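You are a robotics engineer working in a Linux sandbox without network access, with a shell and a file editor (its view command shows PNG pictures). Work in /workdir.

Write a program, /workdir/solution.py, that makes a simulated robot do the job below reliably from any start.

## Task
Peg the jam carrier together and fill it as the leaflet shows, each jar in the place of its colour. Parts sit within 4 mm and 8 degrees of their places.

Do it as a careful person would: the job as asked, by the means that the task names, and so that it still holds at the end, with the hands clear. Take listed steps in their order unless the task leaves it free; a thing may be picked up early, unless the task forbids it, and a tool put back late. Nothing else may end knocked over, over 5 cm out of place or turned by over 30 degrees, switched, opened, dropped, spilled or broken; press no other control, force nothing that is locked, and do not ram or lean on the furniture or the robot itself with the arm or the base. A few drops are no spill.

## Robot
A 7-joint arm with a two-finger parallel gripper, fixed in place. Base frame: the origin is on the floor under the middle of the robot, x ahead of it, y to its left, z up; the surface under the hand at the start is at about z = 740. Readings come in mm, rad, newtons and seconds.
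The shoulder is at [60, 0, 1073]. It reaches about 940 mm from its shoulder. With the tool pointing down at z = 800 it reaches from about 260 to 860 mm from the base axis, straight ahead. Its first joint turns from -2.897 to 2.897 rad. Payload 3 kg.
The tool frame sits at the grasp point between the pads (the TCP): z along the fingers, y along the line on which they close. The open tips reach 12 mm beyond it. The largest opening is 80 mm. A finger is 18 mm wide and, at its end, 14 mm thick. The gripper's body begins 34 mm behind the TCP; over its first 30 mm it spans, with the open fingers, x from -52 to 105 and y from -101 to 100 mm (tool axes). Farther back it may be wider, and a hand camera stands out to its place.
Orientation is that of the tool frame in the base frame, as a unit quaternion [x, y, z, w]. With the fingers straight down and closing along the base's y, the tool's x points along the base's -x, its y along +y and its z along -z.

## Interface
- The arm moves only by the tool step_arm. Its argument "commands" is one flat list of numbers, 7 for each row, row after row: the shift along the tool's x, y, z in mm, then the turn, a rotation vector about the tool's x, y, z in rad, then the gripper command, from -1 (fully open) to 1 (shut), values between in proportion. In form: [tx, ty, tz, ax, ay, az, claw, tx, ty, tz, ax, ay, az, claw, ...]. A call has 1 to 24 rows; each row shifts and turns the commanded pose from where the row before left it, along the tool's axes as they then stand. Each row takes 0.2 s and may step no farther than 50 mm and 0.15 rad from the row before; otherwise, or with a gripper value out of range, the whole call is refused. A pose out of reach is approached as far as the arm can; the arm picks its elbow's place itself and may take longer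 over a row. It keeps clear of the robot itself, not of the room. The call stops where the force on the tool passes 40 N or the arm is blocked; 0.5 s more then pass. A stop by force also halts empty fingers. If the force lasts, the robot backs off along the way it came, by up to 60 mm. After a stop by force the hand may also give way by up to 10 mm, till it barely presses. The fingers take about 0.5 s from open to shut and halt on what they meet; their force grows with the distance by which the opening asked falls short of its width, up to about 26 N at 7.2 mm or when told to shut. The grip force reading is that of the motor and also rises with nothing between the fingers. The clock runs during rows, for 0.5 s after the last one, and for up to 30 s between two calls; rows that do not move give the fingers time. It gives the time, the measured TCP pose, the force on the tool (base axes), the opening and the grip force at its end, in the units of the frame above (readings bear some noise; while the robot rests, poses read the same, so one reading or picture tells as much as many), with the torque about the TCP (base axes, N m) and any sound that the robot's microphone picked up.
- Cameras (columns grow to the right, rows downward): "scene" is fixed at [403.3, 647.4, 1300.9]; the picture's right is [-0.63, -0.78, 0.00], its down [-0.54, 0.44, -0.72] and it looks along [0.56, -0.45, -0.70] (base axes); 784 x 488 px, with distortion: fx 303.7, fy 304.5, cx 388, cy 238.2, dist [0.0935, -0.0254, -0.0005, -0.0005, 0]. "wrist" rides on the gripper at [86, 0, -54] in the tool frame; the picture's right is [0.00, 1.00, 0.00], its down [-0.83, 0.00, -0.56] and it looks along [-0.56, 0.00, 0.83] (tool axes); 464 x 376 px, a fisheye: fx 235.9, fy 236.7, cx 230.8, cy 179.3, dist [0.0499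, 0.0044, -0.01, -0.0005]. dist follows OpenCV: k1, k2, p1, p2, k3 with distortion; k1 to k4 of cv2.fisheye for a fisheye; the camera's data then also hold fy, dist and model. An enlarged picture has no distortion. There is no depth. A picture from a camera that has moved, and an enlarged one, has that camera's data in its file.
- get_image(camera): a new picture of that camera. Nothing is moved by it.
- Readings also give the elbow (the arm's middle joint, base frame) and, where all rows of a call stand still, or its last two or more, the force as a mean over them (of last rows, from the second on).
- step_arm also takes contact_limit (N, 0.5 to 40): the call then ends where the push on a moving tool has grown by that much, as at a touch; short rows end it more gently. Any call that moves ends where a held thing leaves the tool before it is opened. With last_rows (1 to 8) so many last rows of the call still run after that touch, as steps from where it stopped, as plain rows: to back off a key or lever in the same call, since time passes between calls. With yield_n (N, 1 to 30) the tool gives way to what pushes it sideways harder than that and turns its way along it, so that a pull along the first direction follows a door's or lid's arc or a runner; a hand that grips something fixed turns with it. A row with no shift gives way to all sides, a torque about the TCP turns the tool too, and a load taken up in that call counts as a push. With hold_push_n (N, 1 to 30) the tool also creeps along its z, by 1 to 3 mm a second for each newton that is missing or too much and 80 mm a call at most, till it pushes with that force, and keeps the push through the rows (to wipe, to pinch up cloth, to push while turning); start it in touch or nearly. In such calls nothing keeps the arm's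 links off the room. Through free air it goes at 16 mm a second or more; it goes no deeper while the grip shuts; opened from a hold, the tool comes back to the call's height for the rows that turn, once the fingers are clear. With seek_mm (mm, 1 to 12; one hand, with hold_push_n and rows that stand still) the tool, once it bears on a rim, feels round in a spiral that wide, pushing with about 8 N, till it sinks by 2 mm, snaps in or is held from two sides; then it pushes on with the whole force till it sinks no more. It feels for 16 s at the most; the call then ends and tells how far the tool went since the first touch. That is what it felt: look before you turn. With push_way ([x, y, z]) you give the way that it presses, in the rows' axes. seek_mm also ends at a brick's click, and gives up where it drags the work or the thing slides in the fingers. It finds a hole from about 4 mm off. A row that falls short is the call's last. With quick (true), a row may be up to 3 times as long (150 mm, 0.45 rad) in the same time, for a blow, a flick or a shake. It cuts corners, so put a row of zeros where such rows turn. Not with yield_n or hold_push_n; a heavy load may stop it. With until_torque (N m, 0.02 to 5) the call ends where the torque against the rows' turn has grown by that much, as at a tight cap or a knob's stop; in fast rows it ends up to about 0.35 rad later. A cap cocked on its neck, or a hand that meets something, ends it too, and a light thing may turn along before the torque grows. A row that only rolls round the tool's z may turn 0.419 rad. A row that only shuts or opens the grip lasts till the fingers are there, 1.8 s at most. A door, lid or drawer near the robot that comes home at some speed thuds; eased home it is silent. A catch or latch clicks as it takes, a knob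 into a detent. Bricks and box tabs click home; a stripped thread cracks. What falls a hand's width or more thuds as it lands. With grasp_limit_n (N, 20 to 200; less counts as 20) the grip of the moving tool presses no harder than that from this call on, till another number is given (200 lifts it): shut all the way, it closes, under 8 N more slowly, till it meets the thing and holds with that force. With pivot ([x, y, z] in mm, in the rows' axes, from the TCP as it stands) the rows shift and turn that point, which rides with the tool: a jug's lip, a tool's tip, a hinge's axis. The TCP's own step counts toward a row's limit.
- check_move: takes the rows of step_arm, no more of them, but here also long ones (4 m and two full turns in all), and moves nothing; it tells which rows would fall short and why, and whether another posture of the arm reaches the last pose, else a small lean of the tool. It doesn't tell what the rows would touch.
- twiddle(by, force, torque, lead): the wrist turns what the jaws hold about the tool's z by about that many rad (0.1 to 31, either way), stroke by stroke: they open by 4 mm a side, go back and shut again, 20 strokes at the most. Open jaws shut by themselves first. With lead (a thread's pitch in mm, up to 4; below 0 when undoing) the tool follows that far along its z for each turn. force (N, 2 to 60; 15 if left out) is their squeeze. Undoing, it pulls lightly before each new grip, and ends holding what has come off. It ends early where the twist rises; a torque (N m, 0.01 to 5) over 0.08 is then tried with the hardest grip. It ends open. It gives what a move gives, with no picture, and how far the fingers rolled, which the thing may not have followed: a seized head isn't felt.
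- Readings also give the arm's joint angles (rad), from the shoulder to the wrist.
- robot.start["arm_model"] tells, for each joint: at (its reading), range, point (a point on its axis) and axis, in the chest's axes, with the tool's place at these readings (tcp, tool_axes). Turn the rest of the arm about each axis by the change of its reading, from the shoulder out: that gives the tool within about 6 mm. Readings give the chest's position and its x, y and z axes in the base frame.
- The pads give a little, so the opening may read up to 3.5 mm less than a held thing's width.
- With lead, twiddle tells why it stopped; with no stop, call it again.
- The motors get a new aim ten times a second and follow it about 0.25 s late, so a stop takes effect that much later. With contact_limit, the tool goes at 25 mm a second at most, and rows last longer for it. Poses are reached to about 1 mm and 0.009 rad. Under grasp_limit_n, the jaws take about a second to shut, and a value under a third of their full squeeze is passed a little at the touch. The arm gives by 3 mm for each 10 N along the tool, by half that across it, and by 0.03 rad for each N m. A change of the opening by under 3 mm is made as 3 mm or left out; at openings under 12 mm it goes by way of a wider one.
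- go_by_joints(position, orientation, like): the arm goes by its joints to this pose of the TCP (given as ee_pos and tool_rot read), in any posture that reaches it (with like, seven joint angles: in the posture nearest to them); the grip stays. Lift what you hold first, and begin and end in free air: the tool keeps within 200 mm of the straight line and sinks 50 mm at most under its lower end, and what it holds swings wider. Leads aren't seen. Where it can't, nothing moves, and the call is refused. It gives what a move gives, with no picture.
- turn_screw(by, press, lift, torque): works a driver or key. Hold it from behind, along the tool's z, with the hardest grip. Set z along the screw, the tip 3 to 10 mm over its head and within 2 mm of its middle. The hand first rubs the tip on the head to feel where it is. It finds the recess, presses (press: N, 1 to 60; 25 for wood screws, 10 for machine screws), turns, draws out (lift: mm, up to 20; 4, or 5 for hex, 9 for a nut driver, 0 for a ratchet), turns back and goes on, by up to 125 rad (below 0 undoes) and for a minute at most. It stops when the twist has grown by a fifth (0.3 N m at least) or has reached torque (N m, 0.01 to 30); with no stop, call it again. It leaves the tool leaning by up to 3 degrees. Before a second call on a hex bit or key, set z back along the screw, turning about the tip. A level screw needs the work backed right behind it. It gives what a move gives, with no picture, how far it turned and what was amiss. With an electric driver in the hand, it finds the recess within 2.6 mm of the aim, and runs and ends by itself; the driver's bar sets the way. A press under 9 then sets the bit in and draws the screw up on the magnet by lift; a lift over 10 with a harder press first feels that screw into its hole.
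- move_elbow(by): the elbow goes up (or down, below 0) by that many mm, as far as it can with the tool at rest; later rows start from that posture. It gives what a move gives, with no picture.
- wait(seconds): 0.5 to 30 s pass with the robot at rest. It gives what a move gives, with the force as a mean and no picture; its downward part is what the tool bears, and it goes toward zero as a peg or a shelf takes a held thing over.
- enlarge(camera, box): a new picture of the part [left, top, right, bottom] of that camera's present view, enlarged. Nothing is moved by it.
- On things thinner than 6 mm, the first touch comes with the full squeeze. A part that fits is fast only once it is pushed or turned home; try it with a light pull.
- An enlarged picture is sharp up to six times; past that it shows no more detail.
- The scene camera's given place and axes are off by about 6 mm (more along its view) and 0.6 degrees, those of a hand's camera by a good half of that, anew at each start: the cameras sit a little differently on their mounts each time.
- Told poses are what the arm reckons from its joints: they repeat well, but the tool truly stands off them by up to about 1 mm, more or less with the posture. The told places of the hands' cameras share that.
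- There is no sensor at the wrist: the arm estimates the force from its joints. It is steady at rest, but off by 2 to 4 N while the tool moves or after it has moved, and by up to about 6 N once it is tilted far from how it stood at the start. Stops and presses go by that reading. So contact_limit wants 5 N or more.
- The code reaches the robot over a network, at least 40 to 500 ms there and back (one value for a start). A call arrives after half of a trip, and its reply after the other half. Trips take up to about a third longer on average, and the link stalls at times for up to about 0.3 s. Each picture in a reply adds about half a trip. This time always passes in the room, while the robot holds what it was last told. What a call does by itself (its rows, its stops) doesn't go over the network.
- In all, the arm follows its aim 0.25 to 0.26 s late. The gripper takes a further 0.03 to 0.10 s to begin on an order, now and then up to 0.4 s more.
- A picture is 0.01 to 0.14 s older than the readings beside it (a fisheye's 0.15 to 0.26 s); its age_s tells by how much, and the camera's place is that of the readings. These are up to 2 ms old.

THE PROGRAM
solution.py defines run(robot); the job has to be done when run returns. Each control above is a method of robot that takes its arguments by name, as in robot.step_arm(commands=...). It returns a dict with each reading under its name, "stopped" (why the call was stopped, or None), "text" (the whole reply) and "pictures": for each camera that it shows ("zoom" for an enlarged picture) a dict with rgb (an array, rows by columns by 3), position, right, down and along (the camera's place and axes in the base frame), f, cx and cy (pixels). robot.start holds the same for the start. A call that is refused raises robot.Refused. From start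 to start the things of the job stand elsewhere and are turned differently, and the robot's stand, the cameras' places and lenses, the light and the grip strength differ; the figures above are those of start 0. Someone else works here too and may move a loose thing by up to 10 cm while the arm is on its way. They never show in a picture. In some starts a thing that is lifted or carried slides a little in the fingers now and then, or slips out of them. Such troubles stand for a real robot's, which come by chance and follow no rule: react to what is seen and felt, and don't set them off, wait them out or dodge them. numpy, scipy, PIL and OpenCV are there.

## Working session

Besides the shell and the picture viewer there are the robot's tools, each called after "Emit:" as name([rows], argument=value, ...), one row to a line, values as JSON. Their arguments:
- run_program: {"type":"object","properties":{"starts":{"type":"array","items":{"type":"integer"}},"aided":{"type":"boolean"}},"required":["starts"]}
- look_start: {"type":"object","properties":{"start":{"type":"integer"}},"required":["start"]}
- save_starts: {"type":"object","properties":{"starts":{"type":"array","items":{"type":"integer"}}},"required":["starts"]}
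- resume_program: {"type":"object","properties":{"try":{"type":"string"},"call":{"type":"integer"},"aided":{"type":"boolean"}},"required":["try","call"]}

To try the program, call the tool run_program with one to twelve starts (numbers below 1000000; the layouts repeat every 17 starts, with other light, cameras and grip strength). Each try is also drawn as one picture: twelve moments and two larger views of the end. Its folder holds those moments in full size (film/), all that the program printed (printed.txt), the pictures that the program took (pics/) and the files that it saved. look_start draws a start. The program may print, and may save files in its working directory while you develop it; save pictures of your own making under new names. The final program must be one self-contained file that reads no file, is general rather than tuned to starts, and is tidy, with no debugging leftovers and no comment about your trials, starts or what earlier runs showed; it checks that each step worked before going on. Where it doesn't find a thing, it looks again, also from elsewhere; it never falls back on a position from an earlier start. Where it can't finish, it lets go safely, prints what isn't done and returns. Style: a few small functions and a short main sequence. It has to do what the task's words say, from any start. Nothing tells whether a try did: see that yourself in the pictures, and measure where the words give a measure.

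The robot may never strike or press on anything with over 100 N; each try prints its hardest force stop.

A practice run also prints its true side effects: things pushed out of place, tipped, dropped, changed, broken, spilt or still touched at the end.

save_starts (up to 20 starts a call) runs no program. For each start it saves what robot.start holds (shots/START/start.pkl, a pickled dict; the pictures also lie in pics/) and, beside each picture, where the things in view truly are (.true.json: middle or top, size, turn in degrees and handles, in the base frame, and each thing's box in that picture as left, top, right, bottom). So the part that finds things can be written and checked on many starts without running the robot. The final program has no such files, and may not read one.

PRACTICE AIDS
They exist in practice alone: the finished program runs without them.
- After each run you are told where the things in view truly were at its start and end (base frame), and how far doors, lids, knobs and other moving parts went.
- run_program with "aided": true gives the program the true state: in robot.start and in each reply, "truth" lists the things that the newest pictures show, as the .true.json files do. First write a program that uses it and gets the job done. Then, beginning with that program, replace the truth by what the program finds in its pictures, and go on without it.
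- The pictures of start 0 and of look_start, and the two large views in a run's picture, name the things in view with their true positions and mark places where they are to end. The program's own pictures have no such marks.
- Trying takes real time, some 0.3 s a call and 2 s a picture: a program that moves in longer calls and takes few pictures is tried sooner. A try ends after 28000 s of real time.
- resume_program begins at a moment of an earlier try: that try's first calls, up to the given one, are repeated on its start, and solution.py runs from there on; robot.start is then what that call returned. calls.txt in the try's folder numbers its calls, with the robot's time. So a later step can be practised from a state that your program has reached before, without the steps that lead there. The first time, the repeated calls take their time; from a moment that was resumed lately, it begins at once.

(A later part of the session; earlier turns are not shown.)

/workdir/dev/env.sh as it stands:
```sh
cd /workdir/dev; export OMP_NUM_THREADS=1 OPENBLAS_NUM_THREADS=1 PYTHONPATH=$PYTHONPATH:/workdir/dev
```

```bash
. /workdir/dev/env.sh; ls; wc -l p*.py
```

```text
base.py
build.sh
clean.py
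core.py
data.py
dbg.py
dumps.py
e1.py
e2.py
e3.py
e4.py
e5.py
ed.py
env.sh
f1.pkl
f1.py
f2.py
hooks.py
m.py
old
p1_geom.py
p2_view.py
p3_arm.py
p4_cell.py
p5_find.py
p6_plan.py
p7_look.py
p8_main.py
pv.py
shapefit.py
surv0.pkl
surv1.pkl
surv10.pkl
surv11.pkl
surv12.pkl
surv13.pkl
surv14.pkl
surv15.pkl
surv16.pkl
surv2.pkl
surv3.pkl
surv4.pkl
surv5.pkl
surv6.pkl
surv7.pkl
surv8.pkl
surv9.pkl
t1.py
t10.py
t11.py
t12.py
t13.py
t14.py
t15.py
t16.py
t17.py
t18.py
t19.py
t2.py
t20.py
t21.py
t22.py
t23.py
t3.py
t4.py
t5.py
t6.py
t7.py
t8.py
t9.py
util.py
x.py
  356 p1_geom.py
  207 p2_view.py
  152 p3_arm.py
  119 p4_cell.py
   76 p5_find.py
  114 p6_plan.py
  266 p7_look.py
  328 p8_main.py
   13 pv.py
 1631 total
```

```bash
cd /workdir; ls runs | tail -12; cut -c1-220 runs/022_start3/log.txt | head -120; cat runs/022_start3/printed.txt
```

```text
020_start0
020_start2
020_start3
020_start7
021_start0
021_start12
021_start15
021_start2
021_start3
021_start7
022_start3
023_start15
RESUME /workdir/runs/021_start3/state16.pkl
== STEP 16 handle call 579 real 800 clock 807
  look handle  [0.1 -0.3 -0.0 -0.0 -0.0 -0.1] 0.91 #0
PICK handle  grip 0 cost 0.7 at [375.7 380.3] call 583
  hover 0.91 [-0.4 0.7 0.0] #1 
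  width 21.8
   hand [-0.0 -0.1 -0.1 0.0 -0.0 0.0] 0.93 car [1.8 0.9 -0.1] 0.74 at [270.1 -0.0 45.3 -0.1 0.1 0.1] F [-1.2 2.0 -1.3] #2
       TRUE car [-3.9 -0.7 0.6] t0 end[-108.2 -0.2 81.0] y0 t0 end[109.1 0.7 81.0] y0 t0
   hand [0.1 0.0 0.1 -0.0 -0.0 -0.0] 0.96 car [0.0 0.4 0.1] 0.84 at [264.7 -1.8 0.6 -0.1 0.1 0.0] F [-1.5 0.1 -1.3] #3
       TRUE car [-3.9 -1.0 0.5] t0 end[-108.2 0.0 81.0] y0 t0 end[109.1 0.4 81.0] y0 t0
   hand [0.0 0.2 -0.1 -0.0 -0.0 -0.0] 0.95 car [-2.4 -0.4 -0.1] 0.82 at [267.3 1.3 0.5 -0.1 0.1 0.2] F [-1.1 -0.1 -1.3] #4
       TRUE car [-1.5 -0.6 0.6] t0 end[-108.2 -0.2 81.0] y0 t0 end[109.1 0.7 81.0] y0 t0
   hand [0.1 0.3 -0.1 -0.0 -0.0 -0.1] 0.95 car [1.5 0.1 -0.0] 0.86 at [263.4 0.2 -0.8 0.3 -0.3 -0.3] F [-0.9 -0.5 0.7] #5
       TRUE car [-3.0 -0.7 0.6] t0 end[-108.2 -0.2 81.0] y0 t0 end[109.1 0.7 81.0] y0 t0
  tip [0.7 -1.8] board [0.1 0.4] 1.00 1.00 F [-0.8 -0.5 0.7] #6
       TRUE car [-3.0 -0.7 0.6] t0 end[-108.2 -0.2 81.0] y0 t0 end[109.1 0.7 81.0] y0 t0
  tip [-0.2 0.0] board [0.4 0.3] 0.99 1.00 F [-0.6 -0.1 -0.7] #7
       TRUE car [-3.0 -0.7 0.6] t0 end[-108.2 -0.2 81.0] y0 t0 end[109.1 0.7 81.0] y0 t0
   hand [0.2 0.4 -0.0 -0.0 -0.0 -0.0] 0.95 car [-0.5 0.1 0.1] 0.86 at [248.8 -0.6 1.4 0.3 -0.3 -0.4] F [-0.6 -0.8 -1.1] #8
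       TRUE car [-2.5 -0.9 0.5] t0 end[-108.2 -0.0 81.0] y0 t0 end[109.1 0.5 81.0] y0 t0
   hand [0.2 0.4 0.0 -0.0 -0.0 -0.0] 0.69 car [-1.0 -0.0 0.2] 0.75 at [141.7 0.6 -1.6 -0.2 -0.4 -0.6] F [0.0 1.0 0.2] #9
       TRUE car [-1.5 -0.8 0.3] t0 end[-108.2 0.4 81.0] y0 t0 end[108.7 0.9 81.0] y0 t0 han[143.6 0.9 137.0] y0 t1
   hand [0.2 0.4 0.1 -0.0 -0.0 -0.0] 0.68 car [-0.1 -1.0 0.3] 0.77 at [140.1 -0.9 0.8 -0.0 0.4 0.1] F [0.4 0.5 1.0] #10
       TRUE car [-1.3 0.2 -0.0] t0 end[-108.2 1.0 81.0] y0 t0 end[109.1 -0.6 81.0] y0 t0 han[141.8 -0.8 138.0] y0 t1
   hand [0.2 0.3 0.1 -0.0 0.0 0.0] 0.70 car [0.4 0.5 -0.2] 0.78 at [139.4 0.2 0.4 0.1 -0.2 0.3] F [-0.5 0.7 1.3] #11
       TRUE car [-1.8 -0.3 0.2] t0 end[-108.2 0.6 81.0] y0 t0 end[109.1 -0.1 81.0] y0 t0 han[141.3 0.7 137.0] y0 t1
   hand [0.2 0.3 0.2 -0.0 0.0 0.0] 0.62 car [-0.5 1.0 -0.4] 0.76 at [50.1 0.2 -0.1 0.1 -0.2 0.1] F [-0.7 0.7 0.9] #12
       TRUE car [-1.3 -1.3 0.6] t0 end[-108.2 -0.2 81.0] y0 t0 end[109.5 2.0 81.0] y0 t0 han[51.4 0.9 139.0] y0 t2
  tip None board [0.0 0.0] 0.00 0.35 F [-0.6 0.6 0.9] #13
       TRUE car [-1.3 -1.3 0.6] t0 end[-108.2 -0.2 81.0] y0 t0 end[109.5 2.0 81.0] y0 t0 han[51.4 0.9 139.0] y0 t2
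   hand [0.2 0.3 0.2 -0.0 0.0 0.0] 0.60 car [-4.3 -0.9 0.4] 0.80 at [26.0 0.7 0.3 0.1 -0.2 -0.2] F [6.3 -2.8 1.8] #14
       TRUE car [-2.0 0.3 0.2] t0 end[-116.7 -0.5 81.0] y0 t6 end[107.8 0.4 81.0] y0 t1 han[28.2 -0.1 140.0] y0 t2
   hand [0.2 0.3 0.2 -0.0 0.1 0.0] 0.63 car [-0.7 0.5 -0.2] 0.75 at [46.9 0.5 -0.7 0.1 -0.2 0.1] F [-1.5 0.5 0.7] #15
       TRUE car [-1.2 -0.1 0.4] t0 end[-107.8 -0.7 81.0] y0 t0 end[110.0 0.8 81.0] y0 t1 han[48.3 0.3 140.0] y0 t2
   hand [0.2 0.2 0.2 -0.0 0.1 0.1] 0.63 car [0.1 0.6 -0.2] 0.77 at [48.6 -0.2 -0.7 0.1 -0.2 0.3] F [-0.6 0.3 0.3] #16
       TRUE car [-1.3 -0.7 0.7] t0 end[-107.8 -1.2 81.0] y0 t0 end[109.1 0.8 81.0] y0 t0 han[50.5 0.5 139.0] y0 t2
  tip None board [0.0 0.0] 0.00 0.35 F [-0.6 0.2 0.4] #17
       TRUE car [-1.3 -0.7 0.7] t0 end[-107.8 -1.2 81.0] y0 t0 end[109.1 0.8 81.0] y0 t0 han[50.5 0.5 139.0] y0 t2
   hand [0.2 0.2 0.2 -0.0 0.1 0.0] 0.60 car [-6.3 -1.5 0.4] 0.82 at [27.0 1.3 -0.1 0.2 -0.2 -0.2] F [2.2 -3.2 0.5] #18
       TRUE car [-1.2 -0.2 0.2] t0 end[-117.2 0.4 81.0] y0 t6 end[109.6 1.3 81.0] y0 t0 han[28.6 1.2 140.0] y0 t2
   hand [0.2 0.2 0.3 -0.0 0.1 0.1] 0.63 car [-0.3 0.5 -0.2] 0.73 at [48.1 0.5 -0.7 0.1 -0.2 0.1] F [-1.8 -0.1 0.4] #19
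       TRUE car [-1.4 0.1 0.5] t0 end[-107.8 -0.8 81.0] y0 t0 end[110.0 0.9 81.0] y0 t1 han[49.6 -0.1 140.0] y0 t2
  tip None board [0.0 0.0] 0.00 0.33 F [-1.8 -0.1 0.4] #20
       TRUE car [-1.4 0.1 0.5] t0 end[-107.8 -0.8 81.0] y0 t0 end[110.0 0.9 81.0] y0 t1 han[49.6 -0.1 140.0] y0 t2
   hand [0.2 0.2 0.3 -0.0 0.1 0.1] 0.60 car [-4.2 0.0 0.1] 0.78 at [25.9 0.8 -0.4 0.1 -0.3 -0.2] F [4.5 -3.0 1.4] #21
       TRUE car [-2.6 -0.4 0.4] t0 end[-115.8 -0.3 81.0] y0 t6 end[110.0 0.6 81.0] y0 t0 han[28.6 1.3 140.0] y0 t2
   hand [0.2 0.1 0.3 -0.0 0.1 0.1] 0.63 car [-0.7 0.7 -0.3] 0.77 at [47.2 0.4 -0.9 0.1 -0.2 0.2] F [-1.6 0.5 0.2] #22
       TRUE car [-1.9 -1.1 0.7] t0 end[-108.2 -0.4 81.0] y0 t0 end[109.5 2.2 81.0] y0 t0 han[50.1 1.4 140.0] y0 t2
   hand [0.2 0.2 0.3 -0.0 0.1 0.1] 0.62 car [0.2 0.3 -0.1] 0.77 at [48.7 -0.0 -0.9 0.1 -0.2 0.3] F [-0.8 0.2 0.0] #23
       TRUE car [-2.1 -1.4 0.8] t0 end[-108.2 -0.6 81.0] y0 t0 end[109.5 2.4 81.0] y0 t0 han[51.4 1.1 140.0] y0 t2
  tip None board [0.0 0.0] 0.00 0.38 F [-0.8 0.2 0.0] #24
       TRUE car [-2.1 -1.4 0.8] t0 end[-108.2 -0.6 81.0] y0 t0 end[109.5 2.4 81.0] y0 t0 han[51.4 1.1 140.0] y0 t2
   hand [0.2 0.1 0.3 -0.0 0.1 0.1] 0.59 car [-5.4 -1.3 0.7] 0.83 at [26.6 0.8 -0.3 0.1 -0.3 -0.3] F [3.7 -3.1 -0.2] #25
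       TRUE car [-2.5 0.2 0.2] t0 end[-115.8 0.1 81.0] y0 t6 end[110.0 0.3 81.0] y0 t0 han[29.1 0.3 140.0] y0 t2
   hand [0.2 0.2 0.4 -0.0 0.1 0.0] 0.61 car [-0.6 0.7 -0.4] 0.77 at [46.6 0.5 -0.8 0.1 -0.3 0.1] F [-0.3 -0.1 -0.9] #26
       TRUE car [-1.9 -0.5 0.6] t0 end[-107.8 -1.0 81.0] y0 t0 end[110.0 1.0 81.0] y0 t0 han[49.2 0.9 140.0] y0 t2
   hand [0.2 0.1 0.4 -0.0 0.1 0.1] 0.60 car [0.0 1.0 -0.3] 0.77 at [49.2 -0.3 -0.6 0.1 -0.3 0.4] F [0.1 0.1 -0.2] #27
       TRUE car [-1.9 -1.5 0.9] t0 end[-107.8 -1.6 81.0] y0 t0 end[109.1 1.2 81.0] y0 t0 han[51.4 1.2 140.0] y0 t2
  BACK 4
   hand [0.2 0.1 0.4 -0.0 0.2 0.1] 0.64 car [-0.2 -0.7 0.2] 0.78 at [49.4 1.0 -0.1 -0.1 0.0 -0.2] F [-0.3 -0.4 -0.6] #28
       TRUE car [-1.7 -0.8 0.7] t0 end[-107.8 -1.2 81.0] y0 t0 end[109.1 0.8 81.0] y0 t0 han[51.8 2.4 141.0] y0 t2
   hand [0.2 0.1 0.4 -0.0 0.2 0.1] 0.67 car [-0.3 -0.3 0.2] 0.74 at [140.5 0.7 0.1 0.3 0.1 -0.4] F [-1.1 0.1 0.8] #29
       TRUE car [-1.4 -0.6 0.5] t0 end[-107.8 -0.9 81.0] y0 t0 end[107.8 0.9 81.0] y0 t0 han[142.7 1.0 138.0] y0 t1
   hand [0.2 0.1 0.4 0.0 0.2 0.1] 0.70 car [0.3 -1.1 0.4] 0.75 at [138.9 -0.6 -0.6 -0.1 -0.2 -0.3] F [-1.2 0.9 0.0] #30
       TRUE car [-1.7 0.5 0.1] t0 end[-107.8 -0.1 81.0] y0 t0 end[108.2 -0.8 81.0] y0 t0 han[140.9 -0.9 137.0] y0 t1
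   hand [0.2 0.3 0.5 -0.0 0.3 0.0] 0.68 car [-0.4 0.2 -0.1] 0.76 at [140.7 -0.2 0.1 -0.3 0.1 0.2] F [-0.8 1.0 0.1] #31
       TRUE car [-1.3 0.3 0.2] t0 end[-107.8 -0.4 81.0] y0 t0 end[108.2 -0.5 81.0] y0 t0 han[142.2 -1.0 138.0] y0 t1
   hand [0.2 0.1 0.5 -0.0 0.3 0.0] 0.65 car [0.4 0.7 -0.2] 0.84 at [263.9 1.2 -0.5 0.1 0.1 0.0] F [-1.3 0.2 -0.8] #32
       TRUE car [-1.7 -0.4 0.4] t0 end[-107.8 -0.7 81.0] y0 t0 end[108.2 -0.2 81.0] y0 t0
   hand [0.2 0.0 0.6 -0.0 0.3 0.1] 0.64 car [0.7 -0.0 -0.1] 0.83 at [264.3 1.2 0.1 0.1 0.1 0.1] F [-1.3 0.9 -1.2] #33
       TRUE car [-2.4 -0.4 0.5] t0 end[-107.8 -0.9 81.0] y0 t0 end[108.2 -0.0 81.0] y0 t0
   hand [0.2 0.0 0.6 -0.0 0.3 0.1] 0.54 car [0.8 -0.7 -0.1] 0.73 at [271.3 1.0 45.2 0.1 0.1 0.2] F [-1.3 0.1 0.2] #34
       TRUE car [-3.2 0.3 0.6] t0 end[-107.8 -1.1 81.0] y0 t0 end[108.2 0.2 81.0] y0 t0
   hand [2.1 0.4 2.1 -0.0 3.3 0.1] 0.96 car [-0.2 -0.0 0.0] 0.74 at [274.1 0.6 36.7 0.0 -2.9 0.2] F [-1.3 0.0 0.2] #35
       TRUE car [-3.0 0.3 0.6] t0 end[-107.8 -1.1 81.0] y0 t0 end[108.2 0.2 81.0] y0 t0
   hand [2.2 0.1 2.2 -0.0 3.3 0.2] 0.95 car [0.5 0.4 -0.0] 0.76 at [264.7 0.1 -0.6 0.0 -0.0 -0.3] F [-1.6 -0.6 -0.2] #36
       TRUE car [-3.5 -0.1 0.7] t0 end[-107.8 -1.2 81.0] y0 t0 end[108.2 0.3 81.0] y0 t0
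  tip [0.7 -1.0] board [0.2 0.1] 1.00 1.00 F [-1.7 -0.6 -0.2] #37
       TRUE car [-3.5 -0.1 0.7] t0 end[-107.8 -1.2 81.0] y0 t0 end[108.2 0.3 81.0] y0 t0
  tip [-0.1 -0.0] board [0.0 0.4] 0.98 1.00 F [-1.2 -0.1 0.5] #38
       TRUE car [-3.5 -0.1 0.7] t0 end[-107.8 -1.2 81.0] y0 t0 end[108.2 0.3 81.0] y0 t0
   hand [2.0 0.2 2.0 -0.0 3.3 0.2] 0.94 car [-1.0 0.2 0.1] 0.78 at [249.1 -1.2 0.2 0.0 -0.0 -0.4] F [-1.3 -0.1 -0.6] #39
       TRUE car [-2.5 -0.3 0.6] t0 end[-107.8 -1.0 81.0] y0 t0 end[108.2 0.1 81.0] y0 t0
   hand [1.9 0.2 1.9 -0.0 3.3 0.2] 0.95 car [-1.6 -1.3 0.7] 0.80 at [141.0 -0.5 0.1 -0.0 -0.1 -0.7] F [-1.0 0.7 -0.1] #40
       TRUE car [-0.9 1.0 -0.1] t0 end[-107.8 0.2 81.0] y0 t0 end[108.2 -1.1 81.0] y0 t0 han[140.9 -1.4 138.0] y0 t0
   hand [2.0 0.2 2.1 -0.0 3.3 0.1] 0.94 car [0.7 0.5 -0.2] 0.78 at [139.5 -0.2 -0.1 0.3 0.1 0.4] F [0.0 1.6 -0.5] #41
       TRUE car [-1.6 0.5 0.1] t0 end[-107.8 -0.1 81.0] y0 t0 end[108.2 -0.8 81.0] y0 t0 han[139.5 -0.5 138.0] y1 t0
   hand [2.1 0.2 2.1 -0.0 3.3 0.1] 0.56 car [-0.1 0.4 -0.2] 0.81 at [48.7 -1.1 1.4 -0.2 0.1 0.5] F [-1.3 0.4 -0.3] #42
       TRUE car [-1.5 0.1 0.3] t0 end[-107.8 -0.5 81.0] y0 t0 end[109.6 -0.8 81.0] y0 t0 han[49.2 -1.6 135.0] y0 t2
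   hand [2.1 0.2 2.1 -0.0 3.3 0.1] 0.58 car [0.3 0.0 -0.1] 0.82 at [48.5 0.7 1.2 0.0 0.1 -0.3] F [-1.5 -0.2 2.4] #43
       TRUE car [-1.8 0.1 0.4] t0 end[-107.8 -0.6 81.0] y0 t0 end[109.1 0.2 81.0] y0 t0 han[49.2 0.7 135.0] y0 t2
   hand [2.1 0.1 2.0 -0.0 3.3 0.1] 0.60 car [0.2 -0.0 0.1] 0.80 at [49.2 -0.1 0.3 -0.0 0.3 0.1] F [-2.4 -0.3 2.9] #44
       TRUE car [-2.0 0.1 0.3] t0 end[-107.8 -0.5 81.0] y0 t0 end[109.6 -0.8 81.0] y0 t0 han[49.6 -0.3 136.0] y0 t1
  tip None board [0.0 0.0] 0.00 0.00 F [-2.5 -0.4 2.7] #45
       TRUE car [-2.0 0.1 0.3] t0 end[-107.8 -0.5 81.0] y0 t0 end[109.6 -0.8 81.0] y0 t0 han[49.6 -0.3 136.0] y0 t1
   hand [2.1 0.1 2.0 -0.0 3.3 0.1] 0.57 car [-6.9 0.4 0.0] 0.82 at [29.7 -0.6 -1.0 0.1 -0.0 -0.2] F [4.7 -3.0 0.4] #46
       TRUE car [-1.8 -0.4 0.3] t0 end[-117.2 0.3 81.0] y0 t6 end[109.1 0.0 81.0] y0 t0 han[29.5 -0.5 136.0] y0 t1
   hand [2.1 0.1 1.9 -0.0 3.3 0.1] 0.60 car [-0.6 -0.0 -0.1] 0.80 at [46.2 -0.5 -0.6 0.1 -0.0 0.1] F [-1.8 0.1 2.0] #47
       TRUE car [-1.7 0.6 0.3] t0 end[-107.8 -0.6 81.0] y0 t0 end[109.6 -0.8 81.0] y0 t0 han[45.6 -1.2 136.0] y0 t1
   hand [2.1 0.2 1.9 -0.0 3.3 0.2] 0.61 car [0.2 -0.4 0.1] 0.80 at [48.6 -0.7 -0.6 0.1 -0.0 -0.0] F [-0.5 -0.2 1.5] #48
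       TRUE car [-1.9 0.9 0.2] t0 end[-107.8 -0.3 81.0] y0 t0 end[109.6 -1.0 81.0] y0 t0 han[49.2 -1.7 136.0] y0 t1
  tip None board [-0.0 -0.0] 0.00 0.00 F [-0.4 -0.3 1.5] #49
       TRUE car [-1.9 0.9 0.2] t0 end[-107.8 -0.3 81.0] y0 t0 end[109.6 -1.0 81.0] y0 t0 han[49.2 -1.7 136.0] y0 t1
   hand [2.1 0.1 1.9 -0.0 3.4 0.2] 0.56 car [-8.7 0.6 -0.1] 0.82 at [30.4 -0.8 -0.9 0.1 -0.2 -0.2] F [4.2 -0.7 -1.4] #50
       TRUE car [-2.2 0.2 0.3] t0 end[-115.8 -0.1 81.0] y0 t6 end[109.6 -0.8 81.0] y0 t0 han[31.3 -1.8 136.0] y0 t1
   hand [2.1 0.1 1.8 -0.0 3.3 0.1] 0.58 car [-0.2 0.4 -0.1] 0.72 at [46.3 -0.7 0.0 0.1 0.3 0.1] F [-1.8 0.3 0.5] #51
       TRUE car [-2.0 -0.2 0.3] t0 end[-108.2 0.3 81.0] y0 t0 end[112.7 -0.3 81.0] y0 t3 han[47.0 -1.6 137.0] y0 t0
   hand [2.1 0.3 1.8 -0.0 3.3 0.1] 0.62 car [0.3 -0.5 0.0] 0.73 at [49.5 -0.7 -0.4 0.0 0.1 0.0] F [-1.4 0.0 0.4] #52
       TRUE car [-2.3 0.4 0.3] t0 end[-108.2 0.4 81.0] y0 t0 end[112.7 -0.3 81.0] y0 t3 han[50.6 -2.0 137.0] y0 t1
  tip None board [0.0 0.0] 0.00 0.00 F [-1.4 0.1 0.5] #53
       TRUE car [-2.3 0.4 0.3] t0 end[-108.2 0.4 81.0] y0 t0 end[112.7 -0.3 81.0] y0 t3 han[50.6 -2.0 137.0] y0 t1
   hand [2.1 0.1 1.7 -0.0 3.3 0.1] 0.57 car [-8.2 0.0 -0.0] 0.84 at [29.9 -0.9 -1.1 0.1 -0.0 0.0] F [4.8 -3.3 0.6] #54
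       TRUE car [-2.2 0.7 0.3] t0 end[-115.8 -0.2 81.0] y0 t6 end[109.6 -0.7 81.0] y0 t0 han[30.4 -2.3 137.0] y0 t1
   hand [2.1 0.2 1.7 -0.0 3.3 0.1] 0.62 car [-0.1 0.1 -0.1] 0.78 at [46.2 -0.8 -0.7 0.0 0.1 0.1] F [-2.0 1.3 0.3] #55
       TRUE car [-2.0 0.6 0.4] t0 end[-107.8 -0.7 81.0] y0 t0 end[110.0 -1.5 81.0] y0 t1 han[46.1 -2.0 137.0] y0 t0
   hand [2.1 0.1 1.6 -0.0 3.3 0.1] 0.61 car [-0.5 0.3 0.0] 0.79 at [49.6 -1.0 -0.9 -0.0 -0.1 0.2] F [-1.2 1.5 0.0] #56
       TRUE car [-1.5 0.3 0.4] t0 end[-107.8 -0.6 81.0] y0 t0 end[108.7 -1.1 81.0] y0 t0 han[49.2 -1.5 137.0] y0 t1
  tip None board [-0.0 0.0] 0.00 0.00 F [-1.1 1.7 0.0] #57
       TRUE car [-1.5 0.3 0.4] t0 end[-107.8 -0.6 81.0] y0 t0 end[108.7 -1.1 81.0] y0 t0 han[49.2 -1.5 137.0] y0 t1
   hand [2.1 0.1 1.5 -0.0 3.3 0.2] 0.65 car [0.5 -0.5 0.0] 0.80 at [18.4 -0.3 -1.3 -0.1 0.1 -0.0] F [0.2 0.4 1.3] #58
18 the arm stopped: the held thing left the tool; the commanded pose is now the measured one; trying again
18 I cannot find the peg; trying again
18 I cannot find the peg; trying again
18 the arm stopped: stopped in row 5: the held thing left the tool; the commanded pose is now the measured one; trying again
18 The carrier is pegged together and filled.
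18 END real 2112 calls 1067
```

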